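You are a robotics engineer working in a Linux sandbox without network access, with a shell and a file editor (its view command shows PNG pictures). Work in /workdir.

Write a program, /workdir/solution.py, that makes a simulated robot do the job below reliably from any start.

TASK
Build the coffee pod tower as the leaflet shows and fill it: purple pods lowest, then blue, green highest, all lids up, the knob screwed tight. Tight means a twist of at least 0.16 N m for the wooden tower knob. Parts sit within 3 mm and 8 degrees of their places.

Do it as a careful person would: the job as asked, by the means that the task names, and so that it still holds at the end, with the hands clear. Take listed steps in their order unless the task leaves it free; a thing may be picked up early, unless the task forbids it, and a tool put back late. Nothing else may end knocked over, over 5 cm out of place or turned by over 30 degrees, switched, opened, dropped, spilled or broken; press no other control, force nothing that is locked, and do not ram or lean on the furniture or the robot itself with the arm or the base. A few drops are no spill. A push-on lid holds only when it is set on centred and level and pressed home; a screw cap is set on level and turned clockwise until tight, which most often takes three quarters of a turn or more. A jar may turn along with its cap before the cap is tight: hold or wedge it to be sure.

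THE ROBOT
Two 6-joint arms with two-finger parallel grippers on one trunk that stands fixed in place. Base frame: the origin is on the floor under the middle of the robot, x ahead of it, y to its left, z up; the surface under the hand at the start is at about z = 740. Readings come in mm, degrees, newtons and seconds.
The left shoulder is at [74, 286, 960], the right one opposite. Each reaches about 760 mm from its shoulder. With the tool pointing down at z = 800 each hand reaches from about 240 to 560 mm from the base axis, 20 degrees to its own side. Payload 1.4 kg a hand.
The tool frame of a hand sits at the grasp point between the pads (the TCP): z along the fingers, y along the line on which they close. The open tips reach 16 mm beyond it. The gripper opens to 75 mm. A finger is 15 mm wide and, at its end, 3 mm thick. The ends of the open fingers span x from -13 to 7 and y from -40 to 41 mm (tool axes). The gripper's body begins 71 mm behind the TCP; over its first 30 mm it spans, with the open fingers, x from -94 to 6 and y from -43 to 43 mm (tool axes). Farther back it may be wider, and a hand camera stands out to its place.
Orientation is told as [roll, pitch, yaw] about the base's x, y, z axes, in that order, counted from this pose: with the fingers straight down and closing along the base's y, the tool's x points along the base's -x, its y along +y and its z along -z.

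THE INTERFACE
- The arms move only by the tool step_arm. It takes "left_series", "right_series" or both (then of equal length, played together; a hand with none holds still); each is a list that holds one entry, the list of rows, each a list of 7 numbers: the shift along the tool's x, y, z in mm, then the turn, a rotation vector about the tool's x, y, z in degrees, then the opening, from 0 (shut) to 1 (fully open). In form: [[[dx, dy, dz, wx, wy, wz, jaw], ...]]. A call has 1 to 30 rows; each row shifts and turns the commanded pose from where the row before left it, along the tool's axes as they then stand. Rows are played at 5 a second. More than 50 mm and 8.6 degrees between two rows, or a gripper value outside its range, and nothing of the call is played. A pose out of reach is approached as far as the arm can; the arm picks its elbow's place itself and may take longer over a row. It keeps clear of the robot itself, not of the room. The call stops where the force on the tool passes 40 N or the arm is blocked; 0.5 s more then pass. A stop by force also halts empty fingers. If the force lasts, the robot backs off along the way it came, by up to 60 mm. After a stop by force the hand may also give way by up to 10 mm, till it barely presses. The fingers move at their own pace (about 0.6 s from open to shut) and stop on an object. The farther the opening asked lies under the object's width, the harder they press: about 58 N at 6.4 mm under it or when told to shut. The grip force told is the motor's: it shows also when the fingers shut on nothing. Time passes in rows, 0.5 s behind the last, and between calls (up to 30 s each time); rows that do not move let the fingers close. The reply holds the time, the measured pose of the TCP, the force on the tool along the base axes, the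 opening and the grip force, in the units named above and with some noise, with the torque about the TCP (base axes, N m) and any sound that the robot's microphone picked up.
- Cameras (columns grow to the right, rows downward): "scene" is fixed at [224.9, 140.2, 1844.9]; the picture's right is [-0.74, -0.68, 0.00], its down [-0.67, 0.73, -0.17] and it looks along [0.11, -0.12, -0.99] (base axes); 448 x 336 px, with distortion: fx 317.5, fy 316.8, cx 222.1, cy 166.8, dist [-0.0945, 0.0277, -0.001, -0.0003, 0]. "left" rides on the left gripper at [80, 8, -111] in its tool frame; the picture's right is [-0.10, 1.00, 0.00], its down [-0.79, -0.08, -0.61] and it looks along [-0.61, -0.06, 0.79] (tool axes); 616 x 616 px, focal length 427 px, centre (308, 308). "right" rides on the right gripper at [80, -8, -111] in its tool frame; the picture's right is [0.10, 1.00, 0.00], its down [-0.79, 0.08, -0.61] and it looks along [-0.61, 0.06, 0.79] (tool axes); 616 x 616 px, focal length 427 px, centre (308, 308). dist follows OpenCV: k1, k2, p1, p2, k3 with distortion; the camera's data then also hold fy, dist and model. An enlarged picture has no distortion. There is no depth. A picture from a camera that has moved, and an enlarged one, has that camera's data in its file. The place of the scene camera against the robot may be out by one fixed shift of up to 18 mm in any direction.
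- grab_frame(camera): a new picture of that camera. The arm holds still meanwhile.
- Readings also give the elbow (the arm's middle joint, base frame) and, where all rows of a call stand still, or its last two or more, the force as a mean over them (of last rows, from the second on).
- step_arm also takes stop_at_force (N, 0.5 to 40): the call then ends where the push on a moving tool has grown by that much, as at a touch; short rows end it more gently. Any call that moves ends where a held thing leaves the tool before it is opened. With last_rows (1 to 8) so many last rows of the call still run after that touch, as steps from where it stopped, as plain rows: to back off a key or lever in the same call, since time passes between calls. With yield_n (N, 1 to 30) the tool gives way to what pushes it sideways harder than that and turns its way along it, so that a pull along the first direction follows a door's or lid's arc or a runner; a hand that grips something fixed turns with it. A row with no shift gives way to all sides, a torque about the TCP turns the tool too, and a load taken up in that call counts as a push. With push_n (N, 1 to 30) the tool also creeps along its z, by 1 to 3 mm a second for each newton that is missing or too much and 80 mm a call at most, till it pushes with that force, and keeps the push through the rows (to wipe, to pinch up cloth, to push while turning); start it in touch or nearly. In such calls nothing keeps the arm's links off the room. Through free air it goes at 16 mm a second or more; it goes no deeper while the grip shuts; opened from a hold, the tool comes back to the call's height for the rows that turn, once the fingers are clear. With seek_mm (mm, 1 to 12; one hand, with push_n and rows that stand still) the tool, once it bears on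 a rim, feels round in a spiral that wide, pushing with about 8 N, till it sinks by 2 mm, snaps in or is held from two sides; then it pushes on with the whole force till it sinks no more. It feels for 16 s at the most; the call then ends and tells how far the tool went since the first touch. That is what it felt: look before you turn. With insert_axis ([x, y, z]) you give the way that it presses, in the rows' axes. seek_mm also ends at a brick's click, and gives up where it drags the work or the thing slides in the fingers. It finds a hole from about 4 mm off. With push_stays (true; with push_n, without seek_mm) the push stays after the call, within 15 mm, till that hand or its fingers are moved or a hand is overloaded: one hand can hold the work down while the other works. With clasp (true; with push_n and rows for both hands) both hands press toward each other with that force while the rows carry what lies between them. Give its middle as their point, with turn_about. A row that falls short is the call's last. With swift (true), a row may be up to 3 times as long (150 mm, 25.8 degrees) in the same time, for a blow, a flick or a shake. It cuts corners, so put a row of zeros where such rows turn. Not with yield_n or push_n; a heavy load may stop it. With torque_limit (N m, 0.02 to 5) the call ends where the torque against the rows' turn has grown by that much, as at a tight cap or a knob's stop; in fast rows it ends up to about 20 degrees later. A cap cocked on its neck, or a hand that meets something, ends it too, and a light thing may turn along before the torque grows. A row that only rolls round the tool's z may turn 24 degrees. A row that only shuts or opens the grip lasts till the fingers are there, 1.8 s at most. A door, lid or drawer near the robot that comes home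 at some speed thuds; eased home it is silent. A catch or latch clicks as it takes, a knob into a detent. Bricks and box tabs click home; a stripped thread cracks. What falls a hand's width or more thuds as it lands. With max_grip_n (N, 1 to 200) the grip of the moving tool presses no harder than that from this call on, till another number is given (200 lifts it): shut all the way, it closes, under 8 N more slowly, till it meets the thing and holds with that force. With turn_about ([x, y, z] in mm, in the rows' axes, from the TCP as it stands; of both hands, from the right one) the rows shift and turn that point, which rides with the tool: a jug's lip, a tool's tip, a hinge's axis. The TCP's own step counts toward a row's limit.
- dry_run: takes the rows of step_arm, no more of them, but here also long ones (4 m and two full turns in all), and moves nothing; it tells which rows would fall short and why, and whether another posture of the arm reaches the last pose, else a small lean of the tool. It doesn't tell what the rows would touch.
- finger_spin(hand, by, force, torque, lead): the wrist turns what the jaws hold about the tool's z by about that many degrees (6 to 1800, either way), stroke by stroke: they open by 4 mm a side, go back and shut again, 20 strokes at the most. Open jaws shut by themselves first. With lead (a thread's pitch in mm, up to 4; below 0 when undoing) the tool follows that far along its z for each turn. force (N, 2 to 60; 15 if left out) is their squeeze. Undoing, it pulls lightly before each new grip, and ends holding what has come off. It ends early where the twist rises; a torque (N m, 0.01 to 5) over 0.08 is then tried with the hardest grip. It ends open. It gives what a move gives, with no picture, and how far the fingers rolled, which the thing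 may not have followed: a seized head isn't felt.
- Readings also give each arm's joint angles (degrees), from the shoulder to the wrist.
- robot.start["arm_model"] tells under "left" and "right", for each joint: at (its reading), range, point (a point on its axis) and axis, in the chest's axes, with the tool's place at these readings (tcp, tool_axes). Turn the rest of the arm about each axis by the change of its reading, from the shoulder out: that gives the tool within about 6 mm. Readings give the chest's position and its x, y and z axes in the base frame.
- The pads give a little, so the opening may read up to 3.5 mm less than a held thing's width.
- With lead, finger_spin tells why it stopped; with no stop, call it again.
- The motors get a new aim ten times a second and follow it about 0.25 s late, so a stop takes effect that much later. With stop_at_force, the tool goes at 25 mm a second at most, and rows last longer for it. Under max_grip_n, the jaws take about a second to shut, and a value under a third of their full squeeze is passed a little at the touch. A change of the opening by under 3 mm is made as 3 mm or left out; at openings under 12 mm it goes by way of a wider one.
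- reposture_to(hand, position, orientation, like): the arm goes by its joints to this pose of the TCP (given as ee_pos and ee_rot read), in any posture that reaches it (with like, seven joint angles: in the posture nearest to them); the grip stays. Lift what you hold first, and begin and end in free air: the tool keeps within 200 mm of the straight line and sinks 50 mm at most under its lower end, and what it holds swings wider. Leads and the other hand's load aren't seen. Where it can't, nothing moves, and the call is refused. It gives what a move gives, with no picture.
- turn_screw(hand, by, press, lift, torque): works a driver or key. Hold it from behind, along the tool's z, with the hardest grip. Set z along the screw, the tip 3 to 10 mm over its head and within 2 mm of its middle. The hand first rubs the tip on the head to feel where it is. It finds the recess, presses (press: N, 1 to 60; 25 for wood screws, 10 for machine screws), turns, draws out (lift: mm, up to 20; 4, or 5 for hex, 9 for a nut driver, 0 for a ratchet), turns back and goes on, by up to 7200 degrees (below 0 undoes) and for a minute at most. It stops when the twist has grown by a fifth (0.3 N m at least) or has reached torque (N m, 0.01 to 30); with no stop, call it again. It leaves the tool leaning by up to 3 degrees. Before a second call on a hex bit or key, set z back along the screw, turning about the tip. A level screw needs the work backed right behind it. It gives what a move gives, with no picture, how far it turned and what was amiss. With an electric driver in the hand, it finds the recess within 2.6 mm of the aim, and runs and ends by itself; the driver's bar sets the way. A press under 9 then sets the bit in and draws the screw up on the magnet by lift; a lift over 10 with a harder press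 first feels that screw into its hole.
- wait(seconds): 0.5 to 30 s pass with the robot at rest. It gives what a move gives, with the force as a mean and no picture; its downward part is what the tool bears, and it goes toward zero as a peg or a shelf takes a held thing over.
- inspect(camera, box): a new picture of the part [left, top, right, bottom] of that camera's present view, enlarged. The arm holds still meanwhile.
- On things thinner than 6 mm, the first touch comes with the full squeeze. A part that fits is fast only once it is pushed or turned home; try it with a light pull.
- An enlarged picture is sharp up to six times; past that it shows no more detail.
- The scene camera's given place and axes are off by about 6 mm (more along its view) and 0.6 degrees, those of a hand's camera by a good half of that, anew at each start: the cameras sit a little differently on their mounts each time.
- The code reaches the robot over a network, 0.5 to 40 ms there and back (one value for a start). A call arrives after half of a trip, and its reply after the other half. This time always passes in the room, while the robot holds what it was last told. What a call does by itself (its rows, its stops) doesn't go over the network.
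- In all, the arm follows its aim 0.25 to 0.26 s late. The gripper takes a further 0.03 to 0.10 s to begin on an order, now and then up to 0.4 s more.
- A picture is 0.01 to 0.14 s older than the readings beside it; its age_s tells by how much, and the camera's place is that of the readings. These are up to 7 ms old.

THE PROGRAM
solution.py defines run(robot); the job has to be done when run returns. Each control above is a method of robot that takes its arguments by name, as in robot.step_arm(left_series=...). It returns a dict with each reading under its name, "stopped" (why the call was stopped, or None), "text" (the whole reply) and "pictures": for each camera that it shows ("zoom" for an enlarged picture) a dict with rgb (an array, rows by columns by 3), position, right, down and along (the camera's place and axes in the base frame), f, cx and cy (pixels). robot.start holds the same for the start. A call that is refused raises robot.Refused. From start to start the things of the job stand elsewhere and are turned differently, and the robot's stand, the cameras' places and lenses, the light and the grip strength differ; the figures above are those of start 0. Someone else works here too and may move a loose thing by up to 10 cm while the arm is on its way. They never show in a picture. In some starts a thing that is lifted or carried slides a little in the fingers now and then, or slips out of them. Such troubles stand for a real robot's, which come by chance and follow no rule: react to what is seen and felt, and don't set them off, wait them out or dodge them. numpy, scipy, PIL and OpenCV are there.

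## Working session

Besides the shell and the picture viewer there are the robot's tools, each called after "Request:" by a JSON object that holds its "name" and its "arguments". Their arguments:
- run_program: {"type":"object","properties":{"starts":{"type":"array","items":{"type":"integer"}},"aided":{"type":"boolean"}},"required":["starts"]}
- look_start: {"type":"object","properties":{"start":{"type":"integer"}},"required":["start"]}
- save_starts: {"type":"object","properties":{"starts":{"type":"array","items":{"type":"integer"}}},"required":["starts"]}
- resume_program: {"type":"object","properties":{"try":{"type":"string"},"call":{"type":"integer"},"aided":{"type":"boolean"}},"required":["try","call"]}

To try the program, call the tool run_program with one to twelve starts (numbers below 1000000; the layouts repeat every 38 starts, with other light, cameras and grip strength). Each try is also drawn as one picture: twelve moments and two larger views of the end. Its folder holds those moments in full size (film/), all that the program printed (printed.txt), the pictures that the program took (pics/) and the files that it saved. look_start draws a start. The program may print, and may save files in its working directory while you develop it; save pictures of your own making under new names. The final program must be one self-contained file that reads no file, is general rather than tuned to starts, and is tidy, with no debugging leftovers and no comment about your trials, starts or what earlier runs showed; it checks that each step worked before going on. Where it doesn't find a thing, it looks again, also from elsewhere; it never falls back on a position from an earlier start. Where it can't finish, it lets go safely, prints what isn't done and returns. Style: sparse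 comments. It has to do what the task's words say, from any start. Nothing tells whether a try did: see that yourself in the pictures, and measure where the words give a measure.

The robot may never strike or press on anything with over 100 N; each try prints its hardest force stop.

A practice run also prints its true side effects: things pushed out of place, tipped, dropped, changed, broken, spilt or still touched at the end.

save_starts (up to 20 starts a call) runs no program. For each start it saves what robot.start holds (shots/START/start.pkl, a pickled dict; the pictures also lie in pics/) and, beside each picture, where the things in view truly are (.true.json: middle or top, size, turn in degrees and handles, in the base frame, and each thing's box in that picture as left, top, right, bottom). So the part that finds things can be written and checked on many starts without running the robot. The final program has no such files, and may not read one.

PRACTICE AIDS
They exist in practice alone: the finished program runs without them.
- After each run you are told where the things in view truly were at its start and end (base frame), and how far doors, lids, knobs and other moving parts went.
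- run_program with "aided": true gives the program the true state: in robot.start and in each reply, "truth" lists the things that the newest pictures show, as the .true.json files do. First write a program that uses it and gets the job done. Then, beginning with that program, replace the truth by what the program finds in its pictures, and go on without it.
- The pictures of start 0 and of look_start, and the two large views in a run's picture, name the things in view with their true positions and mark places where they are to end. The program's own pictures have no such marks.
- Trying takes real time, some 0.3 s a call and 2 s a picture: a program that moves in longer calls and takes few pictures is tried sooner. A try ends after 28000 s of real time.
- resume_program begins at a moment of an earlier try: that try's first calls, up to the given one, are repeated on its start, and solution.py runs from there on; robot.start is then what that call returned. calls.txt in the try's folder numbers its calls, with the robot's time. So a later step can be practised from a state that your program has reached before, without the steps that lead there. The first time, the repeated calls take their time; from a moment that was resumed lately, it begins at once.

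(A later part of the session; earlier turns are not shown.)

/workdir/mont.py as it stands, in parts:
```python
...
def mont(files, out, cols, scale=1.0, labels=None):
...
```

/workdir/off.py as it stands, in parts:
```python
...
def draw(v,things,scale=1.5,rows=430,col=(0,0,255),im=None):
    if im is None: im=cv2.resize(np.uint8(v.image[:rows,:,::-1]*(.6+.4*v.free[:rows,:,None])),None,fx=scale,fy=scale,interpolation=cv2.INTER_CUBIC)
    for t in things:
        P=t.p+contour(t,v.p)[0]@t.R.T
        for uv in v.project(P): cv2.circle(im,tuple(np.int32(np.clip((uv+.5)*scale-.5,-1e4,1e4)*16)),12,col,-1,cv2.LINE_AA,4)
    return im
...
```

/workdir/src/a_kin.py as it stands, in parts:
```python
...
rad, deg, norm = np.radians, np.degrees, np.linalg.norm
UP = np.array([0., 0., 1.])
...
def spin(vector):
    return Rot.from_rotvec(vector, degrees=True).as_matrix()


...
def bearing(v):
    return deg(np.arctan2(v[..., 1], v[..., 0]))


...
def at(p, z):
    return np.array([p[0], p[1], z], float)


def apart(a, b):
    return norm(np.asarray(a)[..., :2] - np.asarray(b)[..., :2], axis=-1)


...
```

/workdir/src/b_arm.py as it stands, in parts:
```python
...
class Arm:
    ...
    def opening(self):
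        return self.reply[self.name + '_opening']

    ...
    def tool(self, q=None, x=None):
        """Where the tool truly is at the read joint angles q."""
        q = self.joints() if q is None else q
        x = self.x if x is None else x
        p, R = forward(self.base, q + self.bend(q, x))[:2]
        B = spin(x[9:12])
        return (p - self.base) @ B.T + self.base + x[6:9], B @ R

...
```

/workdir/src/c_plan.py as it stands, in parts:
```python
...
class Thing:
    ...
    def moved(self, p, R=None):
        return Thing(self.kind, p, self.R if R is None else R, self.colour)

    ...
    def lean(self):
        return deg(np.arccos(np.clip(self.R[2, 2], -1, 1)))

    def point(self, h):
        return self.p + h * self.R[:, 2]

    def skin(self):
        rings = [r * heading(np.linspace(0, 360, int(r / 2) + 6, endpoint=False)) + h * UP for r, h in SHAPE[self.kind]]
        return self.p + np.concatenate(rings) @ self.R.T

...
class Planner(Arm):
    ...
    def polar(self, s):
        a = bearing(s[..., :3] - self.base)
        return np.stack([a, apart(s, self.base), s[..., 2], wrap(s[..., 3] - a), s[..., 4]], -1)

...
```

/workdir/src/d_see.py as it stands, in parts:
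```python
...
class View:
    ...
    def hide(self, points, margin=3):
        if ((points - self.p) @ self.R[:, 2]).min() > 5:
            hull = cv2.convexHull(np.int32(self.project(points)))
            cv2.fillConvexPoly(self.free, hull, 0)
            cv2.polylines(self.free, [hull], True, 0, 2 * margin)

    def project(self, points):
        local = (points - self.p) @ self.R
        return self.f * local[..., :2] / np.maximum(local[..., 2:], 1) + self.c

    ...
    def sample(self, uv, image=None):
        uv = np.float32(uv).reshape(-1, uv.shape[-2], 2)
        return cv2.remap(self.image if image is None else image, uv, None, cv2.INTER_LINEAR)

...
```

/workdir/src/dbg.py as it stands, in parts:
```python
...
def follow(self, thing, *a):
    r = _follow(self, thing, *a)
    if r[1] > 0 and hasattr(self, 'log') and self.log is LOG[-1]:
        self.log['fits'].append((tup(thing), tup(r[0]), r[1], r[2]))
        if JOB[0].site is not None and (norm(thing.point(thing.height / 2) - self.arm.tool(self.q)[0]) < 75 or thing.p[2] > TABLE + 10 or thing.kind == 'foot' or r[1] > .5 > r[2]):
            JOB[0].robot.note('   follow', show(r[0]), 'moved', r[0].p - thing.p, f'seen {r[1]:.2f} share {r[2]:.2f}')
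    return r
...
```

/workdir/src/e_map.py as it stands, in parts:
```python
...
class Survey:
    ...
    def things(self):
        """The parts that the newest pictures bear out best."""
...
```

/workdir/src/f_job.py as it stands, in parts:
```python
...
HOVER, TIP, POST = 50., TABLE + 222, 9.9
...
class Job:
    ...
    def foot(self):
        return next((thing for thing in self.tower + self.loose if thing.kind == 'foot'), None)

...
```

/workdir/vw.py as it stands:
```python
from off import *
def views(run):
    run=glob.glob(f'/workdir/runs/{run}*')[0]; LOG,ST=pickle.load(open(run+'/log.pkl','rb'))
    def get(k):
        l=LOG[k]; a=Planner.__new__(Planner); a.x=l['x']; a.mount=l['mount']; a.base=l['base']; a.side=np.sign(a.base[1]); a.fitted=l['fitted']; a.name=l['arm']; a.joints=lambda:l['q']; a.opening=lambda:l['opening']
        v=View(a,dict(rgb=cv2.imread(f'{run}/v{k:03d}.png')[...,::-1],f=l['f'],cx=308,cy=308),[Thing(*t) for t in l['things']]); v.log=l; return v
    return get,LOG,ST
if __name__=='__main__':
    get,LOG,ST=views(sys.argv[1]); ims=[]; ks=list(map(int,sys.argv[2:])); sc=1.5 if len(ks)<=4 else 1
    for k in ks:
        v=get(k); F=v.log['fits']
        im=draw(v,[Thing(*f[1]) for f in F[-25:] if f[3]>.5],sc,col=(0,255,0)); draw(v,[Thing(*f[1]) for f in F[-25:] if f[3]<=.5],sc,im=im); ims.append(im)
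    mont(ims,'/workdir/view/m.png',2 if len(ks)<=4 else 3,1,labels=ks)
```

View /workdir/view/m.png

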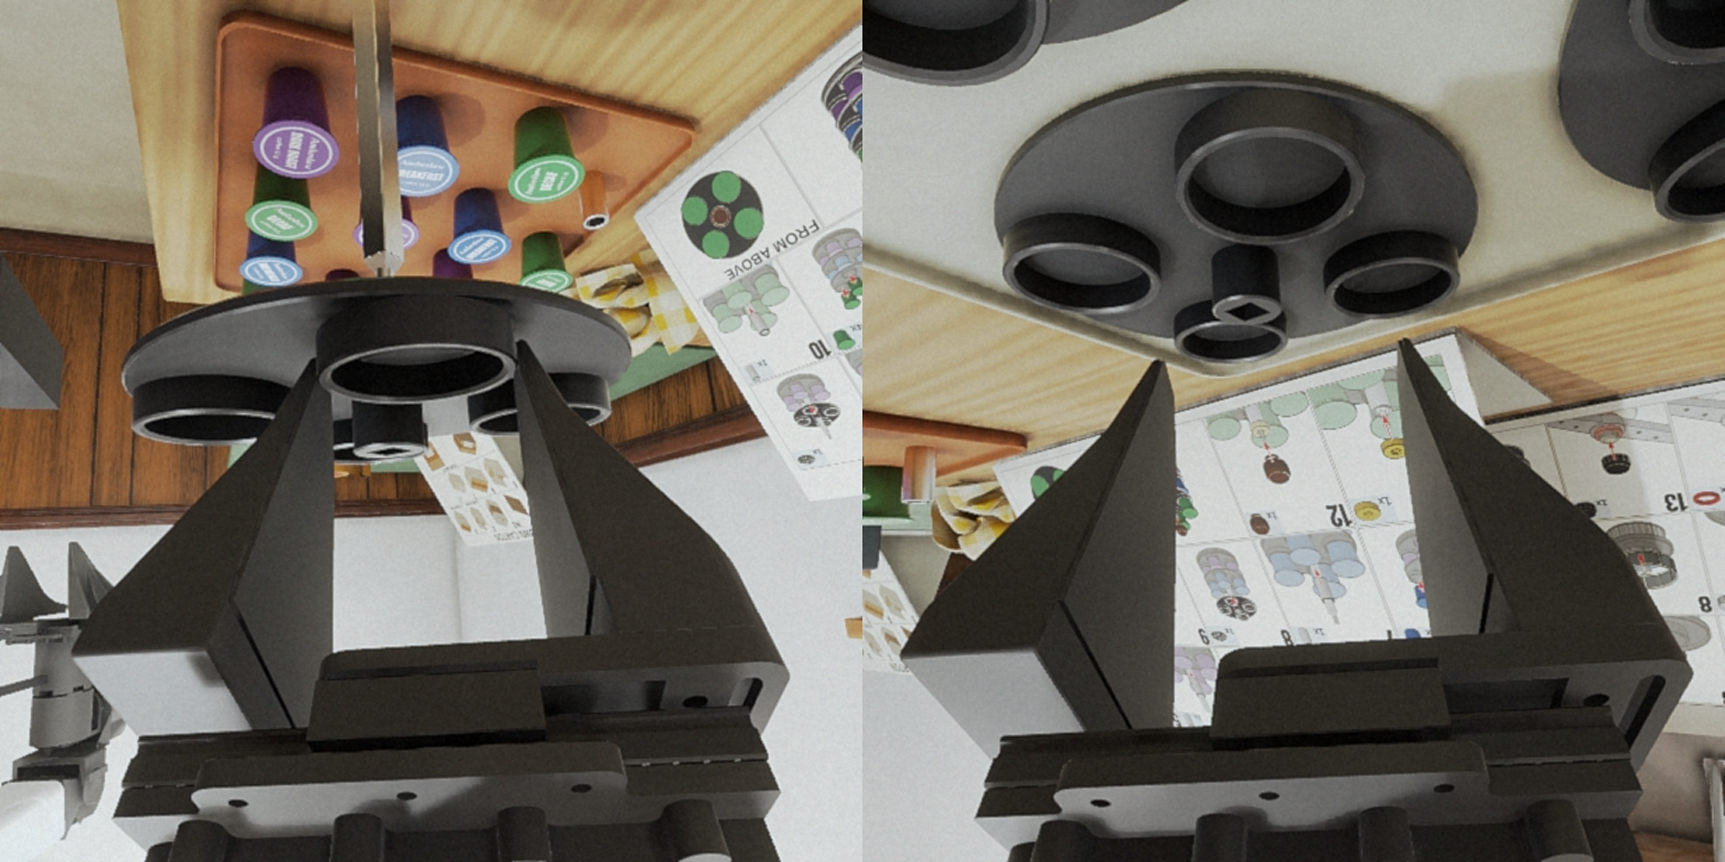

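```bash
cd /workdir && cat > t3.py <<'EOF'
from vw import *
get,LOG,ST=views('021'); ims=[]
old=contour
def only_outline(thing,eye):
    r=old(thing,eye)
    return [x[:72] for x in r] if thing.kind=='tier' else r
for k,l in enumerate(LOG):
    if l['held'] and l['things'][-1][0]=='tier':
        v=get(k); held=v.things[-1]; foot=v.things[0]
        tf=[t for t in l['truth'] if 'foot' in t['name']]; tt=[t for t in l['truth'] if 'tier' in t['name'] and t['centre'][2]>960]
        print(k,'truth rel',tf and tt and np.subtract(tt[0]['centre'],tf[0]['centre'])[:2],tt and (tt[0]['centre'][2]-11,tt[0]['yaw']%90,tt[0]['tilt']),tf and (tf[0]['centre'],tf[0]['tilt']),'foot',foot.p,'prior',held.p-foot.p, v.arm.opening())
        contour=only_outline
        f,seen,share=v.follow(held,(2.5,2.5,2.5,1,1,.01),(9,7,4,3,2)); print('    ',round(share,2),f.p-at(foot.p,0),round(f.lean(),1),round(bearing(f.R[:,0])%90,1), tt and np.subtract(tt[0]['centre'],f.p+11*UP))
        contour=old
        if len(ims)<2:
            im=draw(v,[f],4,col=(0,255,0)); im=np.uint8(255*(im/255.)**.6); ims.append(im[720:1400,300:1900])
cv2.imwrite('view/m.png',np.vstack(ims))
EOF
python t3.py
```

```text
53 truth rel [-1. -2.] (981.0, 53.0, 1) ([363.0, 91.0, 851.0], 0) foot [355.27  95.5  740.  ] prior [ -0.75   0.86 244.12] 45.6
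     0.52 [ -0.84  -0.4  983.32] 0.6 54.9 [ 7.57 -6.1  -2.32]
63 truth rel [-1. 16.] (981.0, 54.0, 1) ([366.0, 73.0, 851.0], 0) foot [355.27  95.5  740.  ] prior [  1.16   0.37 244.3 ] 45.9
     0.48 [  1.43  -1.12 983.83] 1.0 55.0 [ 8.29 -5.38 -2.83]
73 truth rel [-2. 16.] (981.0, 55.0, 0) ([366.0, 73.0, 851.0], 0) foot [355.27  95.5  740.  ] prior [ -0.53  -0.05 244.34] 45.6
     0.5 [  0.23  -1.22 983.26] 0.9 55.0 [ 8.5  -5.28 -2.26]
83 truth rel [-3. 20.] (978.0, 55.0, 1) ([367.0, 73.0, 851.0], 0) foot [355.27  95.5  740.  ] prior [ -0.73   1.02 241.65] 45.6
     0.46 [ -1.02   1.75 981.4 ] 0.5 55.0 [ 9.74 -4.26 -3.4 ]
84 truth rel [-2. 17.] (979.0, 52.0, 1) ([367.0, 73.0, 851.0], 0) foot [355.27  95.5  740.  ] prior [ -0.36   0.56 242.34] 45.6
     0.47 [ -0.13   0.67 982.71] 0.6 54.8 [ 9.86 -6.18 -3.71]
85 truth rel [-15.  20.] (1011.0, 58.0, 41) ([367.0, 72.0, 851.0], 0) foot [355.27  95.5  740.  ] prior [ -0.62   0.89 242.6 ] 45.6
     0.15 [  0.25  -1.36 982.49] 1.1 55.0 [-3.53 -2.14 28.51]
86 truth rel [-15.  21.] (1011.0, 59.0, 42) ([368.0, 71.0, 851.0], 0) foot [355.27  95.5  740.  ] prior [ -0.2  -0.  242.3] 45.6
     0.13 [ -1.43  -1.44 982.6 ] 1.6 55.1 [-0.84 -2.07 28.4 ]
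```

View /workdir/view/m.png

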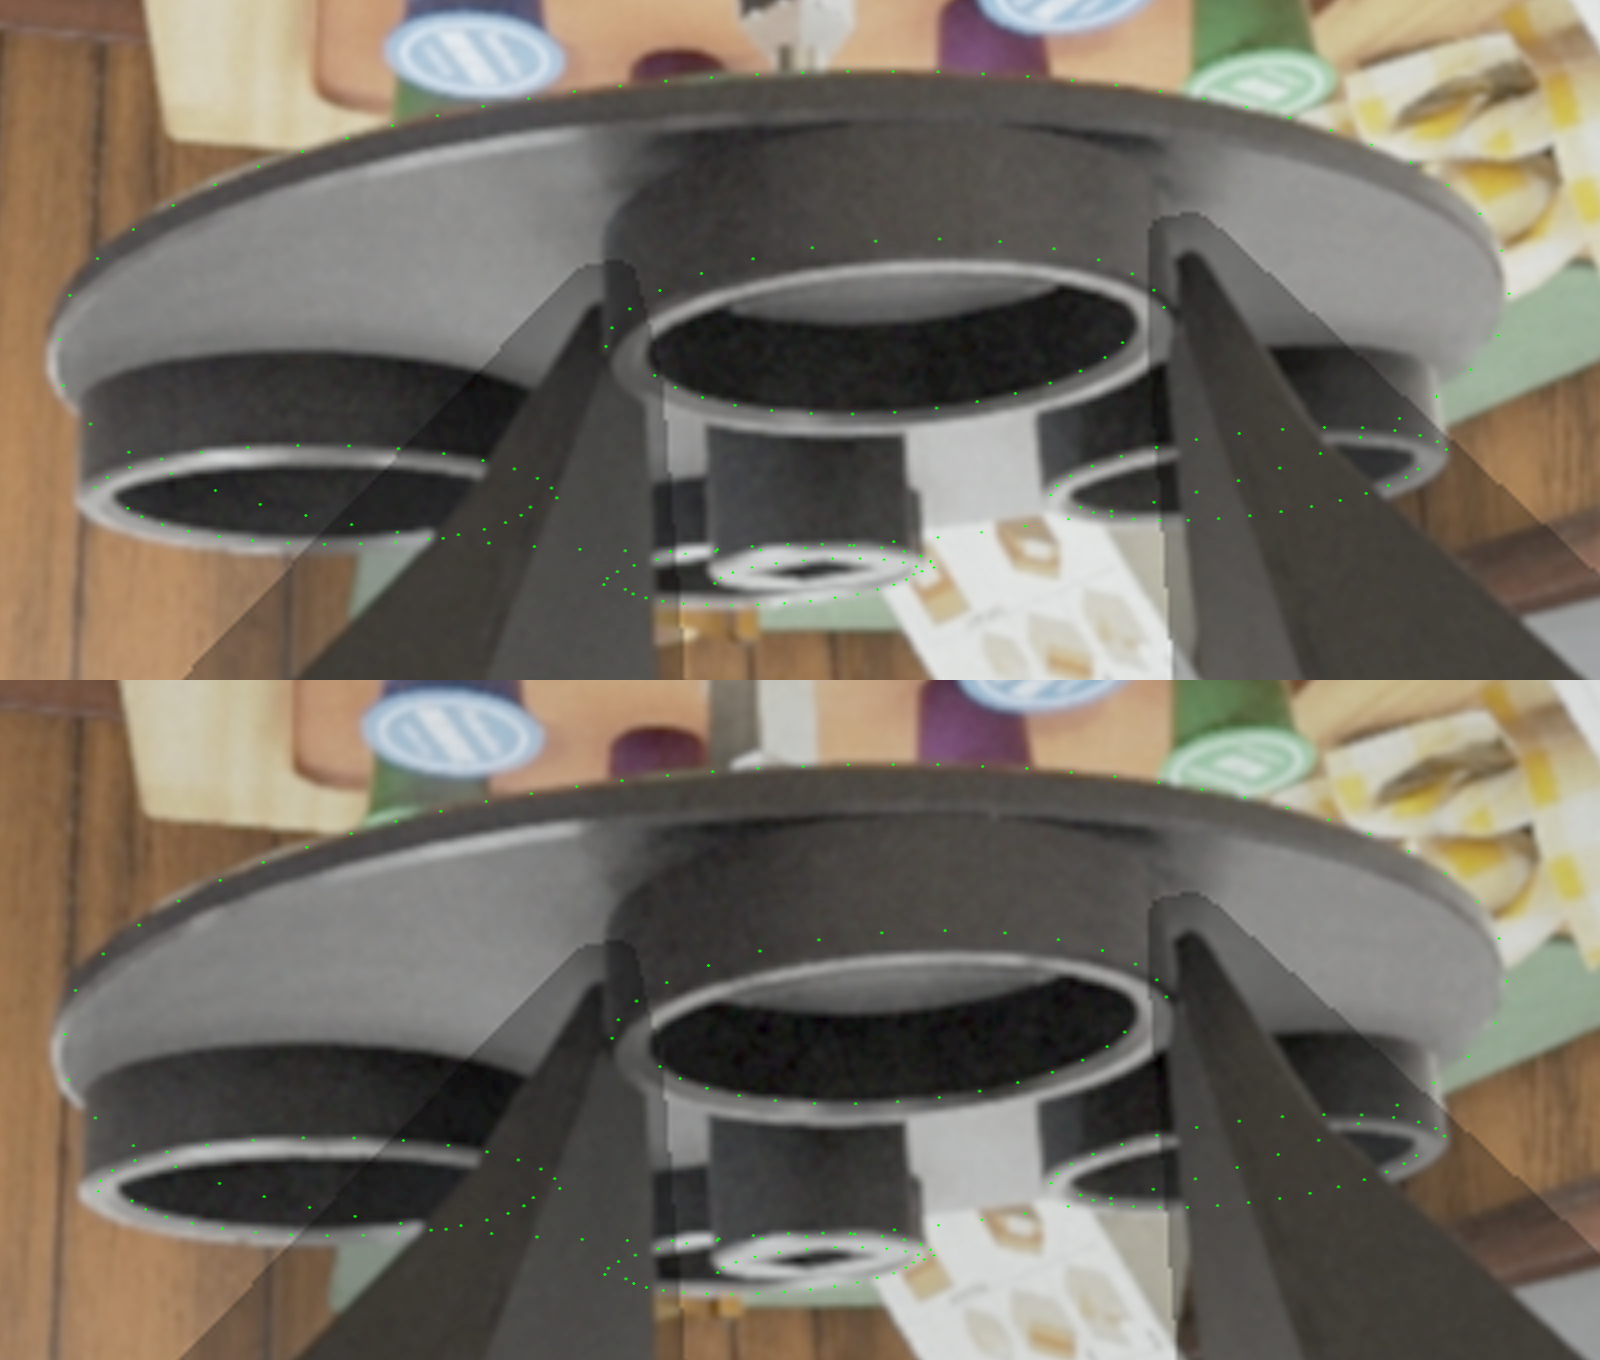

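```bash
cd /workdir && cat > t3.py <<'EOF'
from vw import *
get,LOG,ST=views('021'); ims=[]
for k,l in enumerate(LOG):
    if l['held'] and l['things'][-1][0]=='tier' and k<85:
        v=get(k); held=v.things[-1]; foot=v.things[0]
        tf=[t for t in l['truth'] if 'foot' in t['name']]; tt=[t for t in l['truth'] if 'tier' in t['name'] and t['centre'][2]>960]
        print(k,'truth rel',tf and tt and np.subtract(tt[0]['centre'],tf[0]['centre'])[:2],tt and (tt[0]['centre'][2]-11,tt[0]['yaw']%90,tt[0]['tilt']),tf and (tf[0]['centre'],tf[0]['tilt']),'foot',foot.p,'prior',held.p-foot.p, v.arm.opening())
        p,R=v.arm.tool(v.q); tip=p+16*R[:,2]; res=[]
        for a in (-2,0,2,4,6):
          for yaw in (-2,0,2):
            S=spin(a*R[:,1])@spin(yaw*UP); g=held.moved(tip+S@(held.p-tip),S@held.R)
            f,seen,share=v.follow(g,(2.5,2.5,2.5,2,2,2),(9,7,4,3,2)); res.append((share,a,yaw,f))
        res.sort(key=lambda r:-r[0])
        for share,a,yaw,f in res[:5]: print('    ',round(share,2),a,yaw,f.p-at(foot.p,0),deg(f.R[:2,2]),round(bearing(f.R[:,0])%90,1), tt and np.subtract(tt[0]['centre'],f.p+11*UP))
        if len(ims)<2:
            im=draw(v,[res[0][3]],4,col=(0,255,0)); im=np.uint8(255*(im/255.)**.6); ims.append(im[720:1400,300:1900])
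cv2.imwrite('view/m.png',np.vstack(ims))
EOF
python t3.py
```

```text
53 truth rel [-1. -2.] (981.0, 53.0, 1) ([363.0, 91.0, 851.0], 0) foot [355.27  95.5  740.  ] prior [ -0.75   0.86 244.12] 45.6
     0.49 0 0 [ -1.02  -0.15 983.33] [0.25 0.46] 54.3 [ 7.75 -6.35 -2.33]
     0.45 0 2 [ -1.15   0.46 983.49] [0.2  0.31] 54.2 [ 7.87 -6.96 -2.49]
     0.43 -2 -2 [ -1.62   0.54 983.51] [0.52 0.24] 51.3 [ 8.35 -7.04 -2.51]
     0.43 2 -2 [ -1.71   0.23 983.37] [0.57 0.28] 50.7 [ 8.44 -6.74 -2.37]
     0.4 2 0 [ -1.34   0.71 983.43] [0.36 0.12] 53.7 [ 8.07 -7.21 -2.43]
63 truth rel [-1. 16.] (981.0, 54.0, 1) ([366.0, 73.0, 851.0], 0) foot [355.27  95.5  740.  ] prior [  1.16   0.37 244.3 ] 45.9
     0.53 2 0 [  1.16  -0.86 983.93] [0.13 0.97] 54.3 [ 8.57 -5.65 -2.93]
     0.52 -2 -2 [  1.2   -1.02 983.87] [0.16 1.01] 54.1 [ 8.53 -5.49 -2.87]
     0.52 -2 0 [  1.19  -0.91 983.91] [0.13 0.99] 54.2 [ 8.54 -5.59 -2.91]
     0.51 2 2 [  1.16  -0.87 983.84] [0.15 0.92] 54.3 [ 8.57 -5.64 -2.84]
     0.51 0 0 [  1.36  -1.09 983.83] [0.16 0.99] 54.4 [ 8.37 -5.41 -2.83]
73 truth rel [-2. 16.] (981.0, 55.0, 0) ([366.0, 73.0, 851.0], 0) foot [355.27  95.5  740.  ] prior [ -0.53  -0.05 244.34] 45.6
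     0.52 -2 2 [ -0.04  -0.2  983.4 ] [0.06 0.51] 54.7 [ 8.76 -6.31 -2.4 ]
     0.5 0 0 [  0.01  -0.43 983.27] [0.08 0.5 ] 55.7 [ 8.71 -6.08 -2.27]
     0.49 2 0 [ -0.05  -0.42 983.25] [0.08 0.45] 55.5 [ 8.78 -6.09 -2.25]
     0.49 2 2 [  0.07  -0.31 983.26] [0.06 0.44] 55.8 [ 8.65 -6.2  -2.26]
     0.47 0 2 [  0.23  -0.67 983.26] [0.02 0.62] 55.8 [ 8.5  -5.84 -2.26]
83 truth rel [-3. 20.] (978.0, 55.0, 1) ([367.0, 73.0, 851.0], 0) foot [355.27  95.5  740.  ] prior [ -0.73   1.02 241.65] 45.6
     0.45 2 2 [ -2.3    2.43 981.96] [-0.33 -0.64] 58.3 [11.03 -4.93 -3.96]
     0.44 -2 2 [ -2.82   2.49 982.32] [-0.39 -0.43] 58.4 [11.55 -5.   -4.32]
     0.44 -2 0 [ -2.63   2.41 982.31] [-0.47 -0.45] 58.3 [11.35 -4.91 -4.31]
     0.43 -2 -2 [ -2.51   2.31 982.28] [-0.49 -0.44] 58.1 [11.23 -4.82 -4.28]
     0.43 0 2 [ -2.81   2.67 982.18] [-0.28 -0.58] 58.7 [11.54 -5.17 -4.18]
84 truth rel [-2. 17.] (979.0, 52.0, 1) ([367.0, 73.0, 851.0], 0) foot [355.27  95.5  740.  ] prior [ -0.36   0.56 242.34] 45.6
     0.48 2 0 [ -0.53   0.99 982.67] [-0.15 -0.69] 55.6 [10.25 -6.49 -3.67]
     0.48 0 2 [ -1.03   1.25 982.84] [-0.08 -0.73] 56.2 [10.75 -6.76 -3.84]
     0.48 0 0 [ -0.65   1.05 982.72] [-0.14 -0.69] 55.8 [10.38 -6.55 -3.72]
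     0.47 4 2 [ -1.95   1.19 983.08] [ 0.14 -0.59] 55.9 [11.68 -6.69 -4.08]
     0.47 -2 2 [ -0.9    1.14 982.8 ] [-0.1 -0.7] 55.9 [10.63 -6.65 -3.8 ]
```

View /workdir/view/m.png

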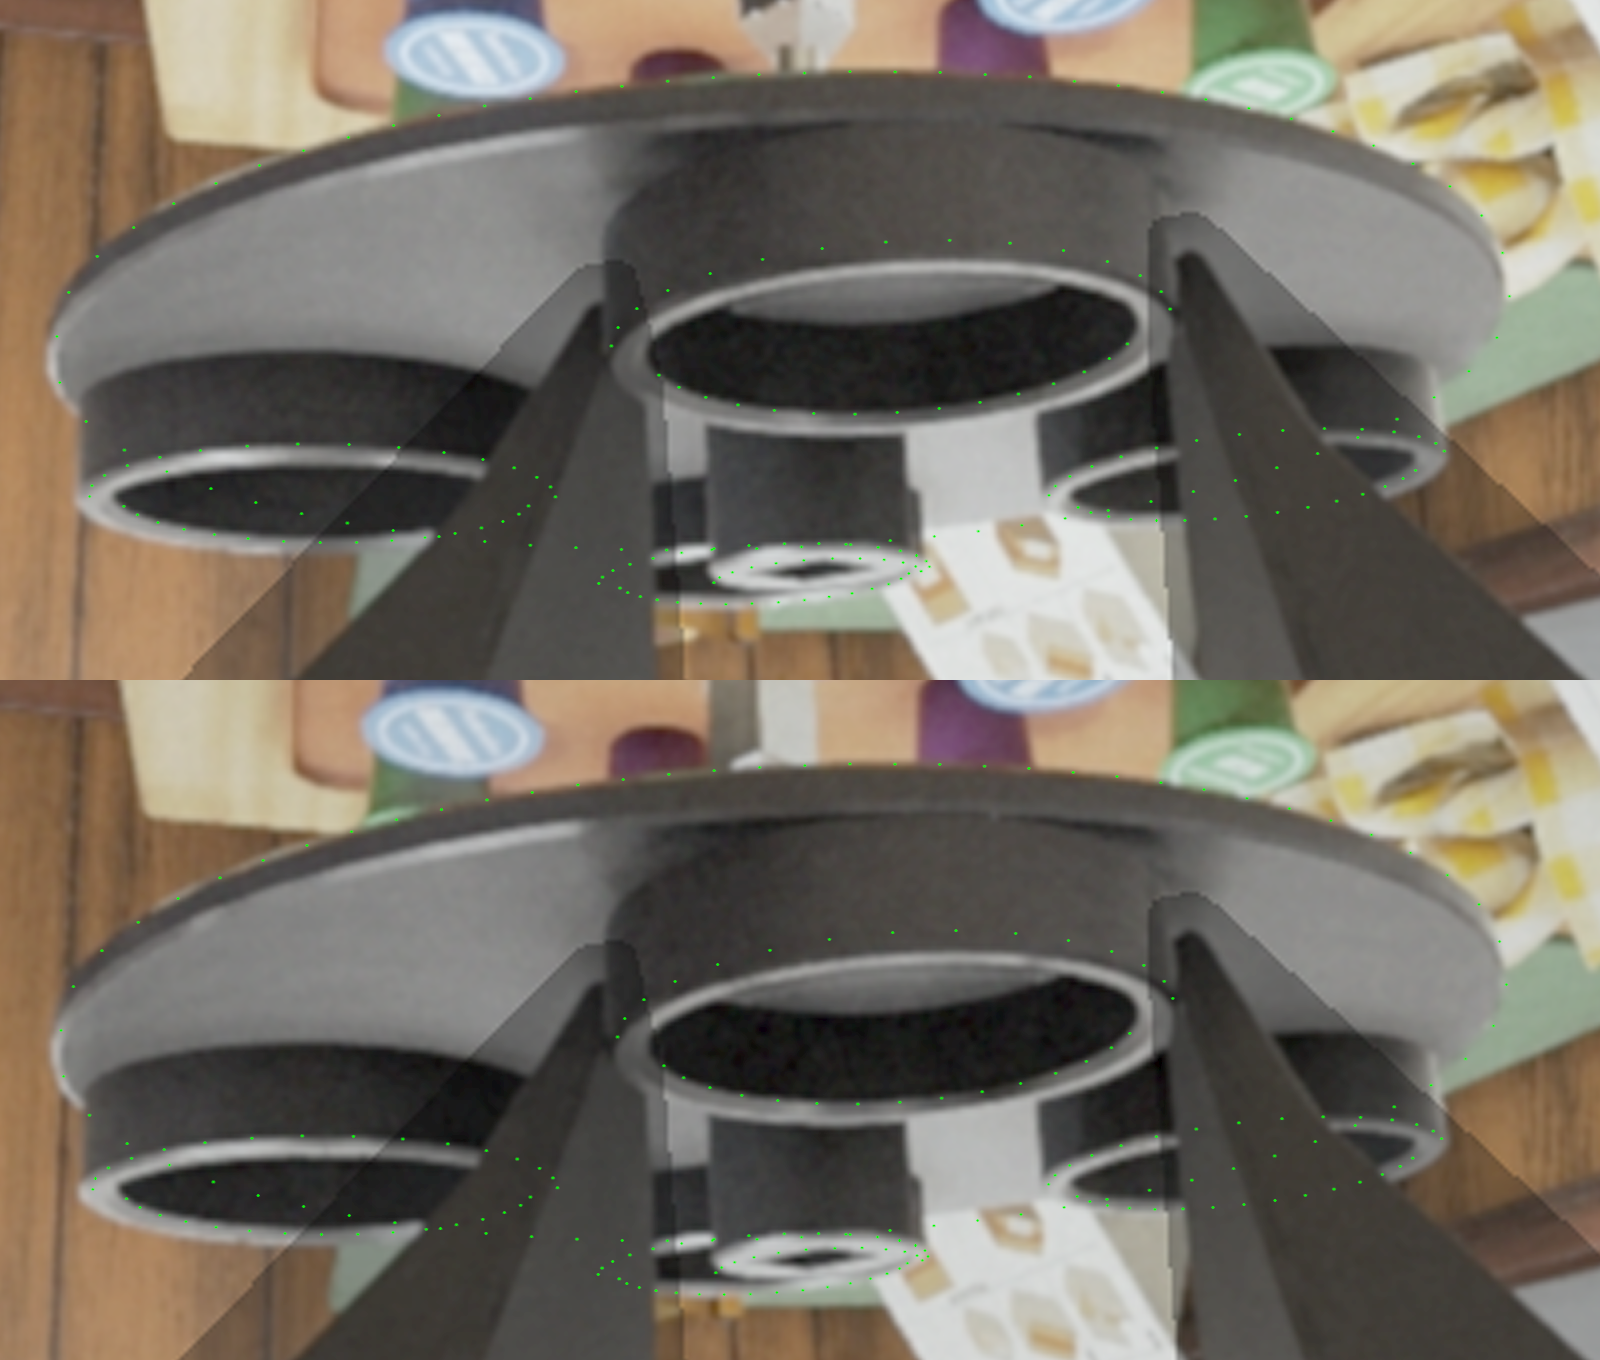

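```bash
cd /workdir && cat > t4.py <<'EOF'
from vw import *
import matplotlib
EOF
python t4.py; cat > t4.py <<'EOF'
from vw import *
get,LOG,ST=views('021'); ims=[]
foot=Thing(*ST[1]['tower'][0])
def post(self, foot, low):
    across = np.cross(UP, foot.p - self.p); across /= norm(across)
    offsets = np.arange(-30, 30.01, .2)
    heights = np.arange(max(low + 8, TIP - 130), TIP - 33, 1.5)
    uv = self.project(at(foot.p, 0) + offsets[:, None] * across + heights[:, None, None] * UP)
    strip, free = self.sample(uv), self.sample(uv, self.free) > .99
    rows = free[:, 100:200].all(1)
    if rows.sum()<10: return None
    d = strip[rows, 3:] - strip[rows, :-3]
    edge = np.minimum(norm(d, axis=2), 400)
    prof = np.sqrt(edge).mean(0)
    half = POST / 2 * np.abs(across @ foot.R).sum()
    x = offsets[:-3] + .3
    sc = np.array([[np.interp(x + s * w, x, prof) for s in (-1, 1)] for w in half + np.arange(-.6, .31, .1)])
    sc = sc.min(1) + .3*sc.max(1)
    i, j = np.unravel_index(sc.argmax(), sc.shape)
    other = sc[:, np.abs(x - x[j]) > 2].max()
    im = np.uint8(strip[..., ::-1] * (.5+.5*free[..., None])); im = cv2.resize(im, (602, 130))
    g = np.zeros((80, 602, 3), np.uint8); cv2.polylines(g, [np.int32(np.c_[(x+30)*10+1, 79-prof*8])], False, (255,255,255))
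    for s in (-1,1): cv2.line(g,(int((x[j]+s*(half-.6+.1*i)+30)*10+1),0),(int((x[j]+s*(half-.6+.1*i)+30)*10+1),79),(0,0,255))
    ims.append(np.vstack([im,g]))
    return round(x[j],2), round(-.6+.1*i,1), round(sc[i,j],2), round(other,2), round(np.median(prof)*1.3,2), rows.sum(), across, round(half,2), round(apart(foot.p,self.p))
for k in (45,46,47,53,56,57,58,63,73,83,84,64,65,66):
    v=get(k)
    if v.log['held']: v.hide(v.things[-1].skin())
    tf=[t for t in v.log['truth'] if 'foot' in t['name']]
    print(k,post(v,foot,756),tf and tf[0]['centre'], v.arm.polar(np.array([*v.arm.tool(v.q)[0],0,0]))[:3])
mont(ims,'view/m.png',3,1)
EOF
python t4.py
```

```text
45 (np.float64(-1.1), np.float64(0.0), np.float64(6.13), np.float64(3.96), np.float32(2.4), np.int64(65), array([ 0.57,  0.82, -0.  ]), np.float64(4.98), 174) [363.0, 91.0, 851.0] [-36.82 280.94 960.47]
46 (np.float64(-0.5), np.float64(-0.3), np.float64(8.6), np.float64(5.62), np.float32(3.19), np.int64(65), array([ 0.6,  0.8, -0. ]), np.float64(5.14), 185) [363.0, 91.0, 851.0] [-35.03 290.58 904.64]
47 (np.float64(-0.3), np.float64(-0.4), np.float64(8.74), np.float64(5.11), np.float32(3.19), np.int64(65), array([ 0.61,  0.79, -0.  ]), np.float64(5.19), 187) [363.0, 91.0, 851.0] [-34.6  289.89 901.27]
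53 (np.float64(-0.1), np.float64(-0.3), np.float64(6.92), np.float64(4.08), np.float32(2.75), np.int64(62), array([ 0.95,  0.3 , -0.  ]), np.float64(6.94), 182) [363.0, 91.0, 851.0] [ -28.23  324.25 1002.62]
56 (np.float64(7.5), np.float64(-0.2), np.float64(5.1), np.float64(4.82), np.float32(2.45), np.int64(65), array([ 0.98,  0.19, -0.  ]), np.float64(7.0), 189) [371.0, 92.0, 851.0] [-25.15 298.41 920.21]
57 (np.float64(5.9), np.float64(-0.6), np.float64(4.09), np.float64(2.81), np.float32(2.23), np.int64(65), array([ 0.76,  0.65, -0.  ]), np.float64(6.05), 177) [371.0, 92.0, 851.0] [-32.27 278.11 945.36]
58 (np.float64(1.1), np.float64(-0.6), np.float64(6.49), np.float64(5.02), np.float32(2.06), np.int64(15), array([ 0.93, -0.36,  0.  ]), np.float64(6.0), 55) [473.0, 22.0, 862.0] [-30.76 434.81 879.42]
63 (np.float64(-2.3), np.float64(-0.6), np.float64(6.57), np.float64(4.36), np.float32(2.85), np.int64(62), array([ 0.95,  0.3 , -0.  ]), np.float64(6.94), 182) [366.0, 73.0, 851.0] [ -28.08  325.5  1002.18]
73 (np.float64(-2.3), np.float64(-0.6), np.float64(7.3), np.float64(4.35), np.float32(3.07), np.int64(62), array([ 0.95,  0.31, -0.  ]), np.float64(6.94), 183) [366.0, 73.0, 851.0] [ -28.2   323.57 1002.82]
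83 (np.float64(-17.9), np.float64(-0.6), np.float64(4.92), np.float64(3.99), np.float32(2.35), np.int64(60), array([ 0.07,  1.  , -0.  ]), np.float64(6.79), 181) [367.0, 73.0, 851.0] [ -41.02  323.14 1000.32]
84 (np.float64(-16.3), np.float64(-0.6), np.float64(4.67), np.float64(4.04), np.float32(2.24), np.int64(59), array([ 0.12,  0.99, -0.  ]), np.float64(6.71), 179) [367.0, 73.0, 851.0] [ -40.73  323.71 1001.25]
64 (np.float64(-13.3), np.float64(-0.6), np.float64(7.77), np.float64(5.24), np.float32(3.12), np.int64(65), array([ 0.57,  0.82, -0.  ]), np.float64(4.97), 186) [366.0, 73.0, 851.0] [-36.74 284.67 920.87]
65 (np.float64(-19.5), np.float64(-0.4), np.float64(9.15), np.float64(4.5), np.float32(2.65), np.int64(65), array([-0.18,  0.98,  0.  ]), np.float64(7.0), 186) [366.0, 73.0, 851.0] [-45.69 319.48 920.55]
66 (np.float64(1.1), np.float64(-0.6), np.float64(7.67), np.float64(4.95), np.float32(3.17), np.int64(65), array([ 0.98,  0.18, -0.  ]), np.float64(7.0), 187) [366.0, 73.0, 851.0] [-25.86 302.06 921.04]Traceback (most recent call last):
  File "/workdir/t4.py", line 2, in <module>
    import matplotlib
ModuleNotFoundError: No module named 'matplotlib'
```

View /workdir/view/m.png

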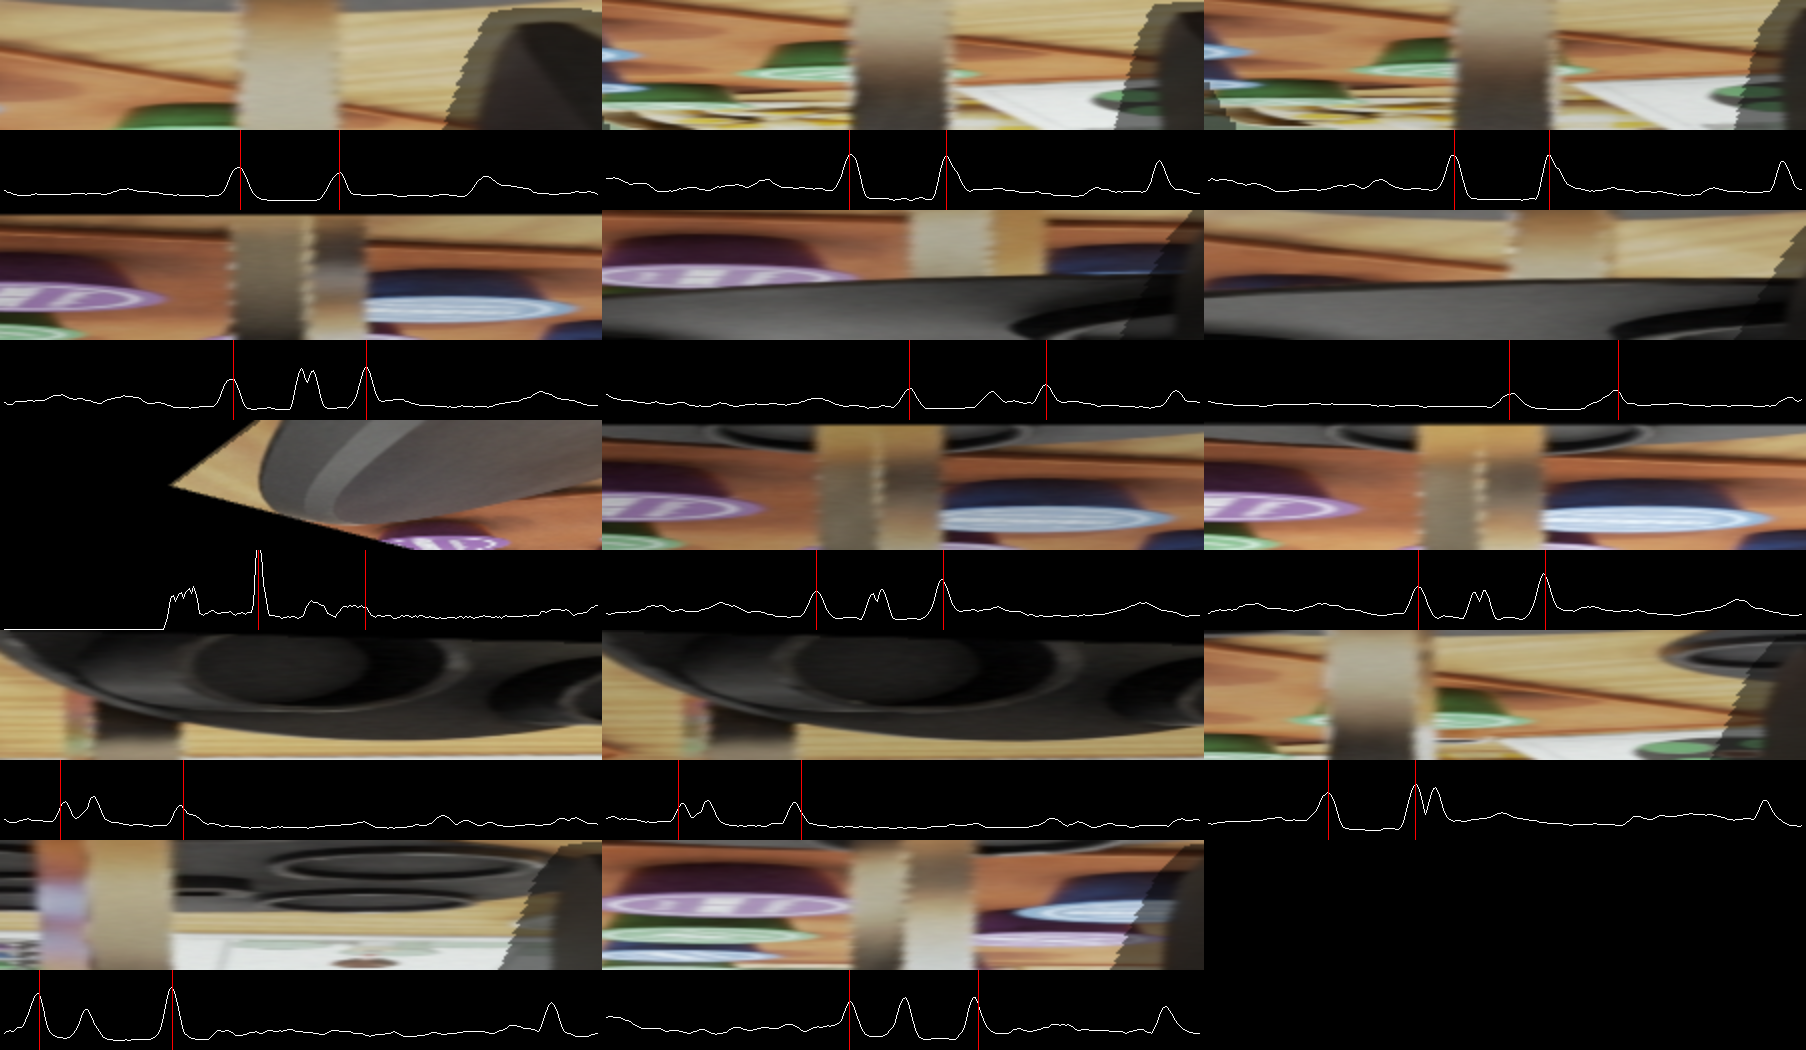

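```bash
cd /workdir && python - <<'EOF'
from vw import *
get,LOG,ST=views('021')
print([t for t in LOG[52]['truth'] if 'tier' in t['name']][0])
ims=[]
for k,c in ((51,None),(52,None),(48,None)):
    v=get(k); f=[f for f in v.log['fits'] if f[0][0]=='tier']; f=max(f,key=lambda f:f[2]*f[3]); t=Thing(*f[1]); print(k,f[2],f[3],t.p)
    im=draw(v,[t],4,col=(0,255,0)); im=np.uint8(255*(im/255.)**.55); u=np.int32(v.project(t.point(8))*4); 
    im=cv2.copyMakeBorder(im,800,800,800,800,0)[u[1]+800-560:u[1]+800+400,u[0]+800-800:u[0]+800+800]; ims.append(im)
cv2.imwrite('view/m.png',np.vstack(ims[:2]))
EOF
```

```text
{'name': 'black tier', 'centre': [549.0, 445.0, 755.0], 'size': [148.0, 148.0, 22.0], 'yaw': -92.0, 'tilt': 0, 'foot_top_z': [744.0, 766.0]}
51 0.819672131147541 0.878763386542736 [532.6  279.8  742.99]
52 0.9902912621359223 0.6875 [530.82 280.29 743.71]
48 0.8186813186813187 0.8825288778877888 [360.62 285.53 744.09]
```

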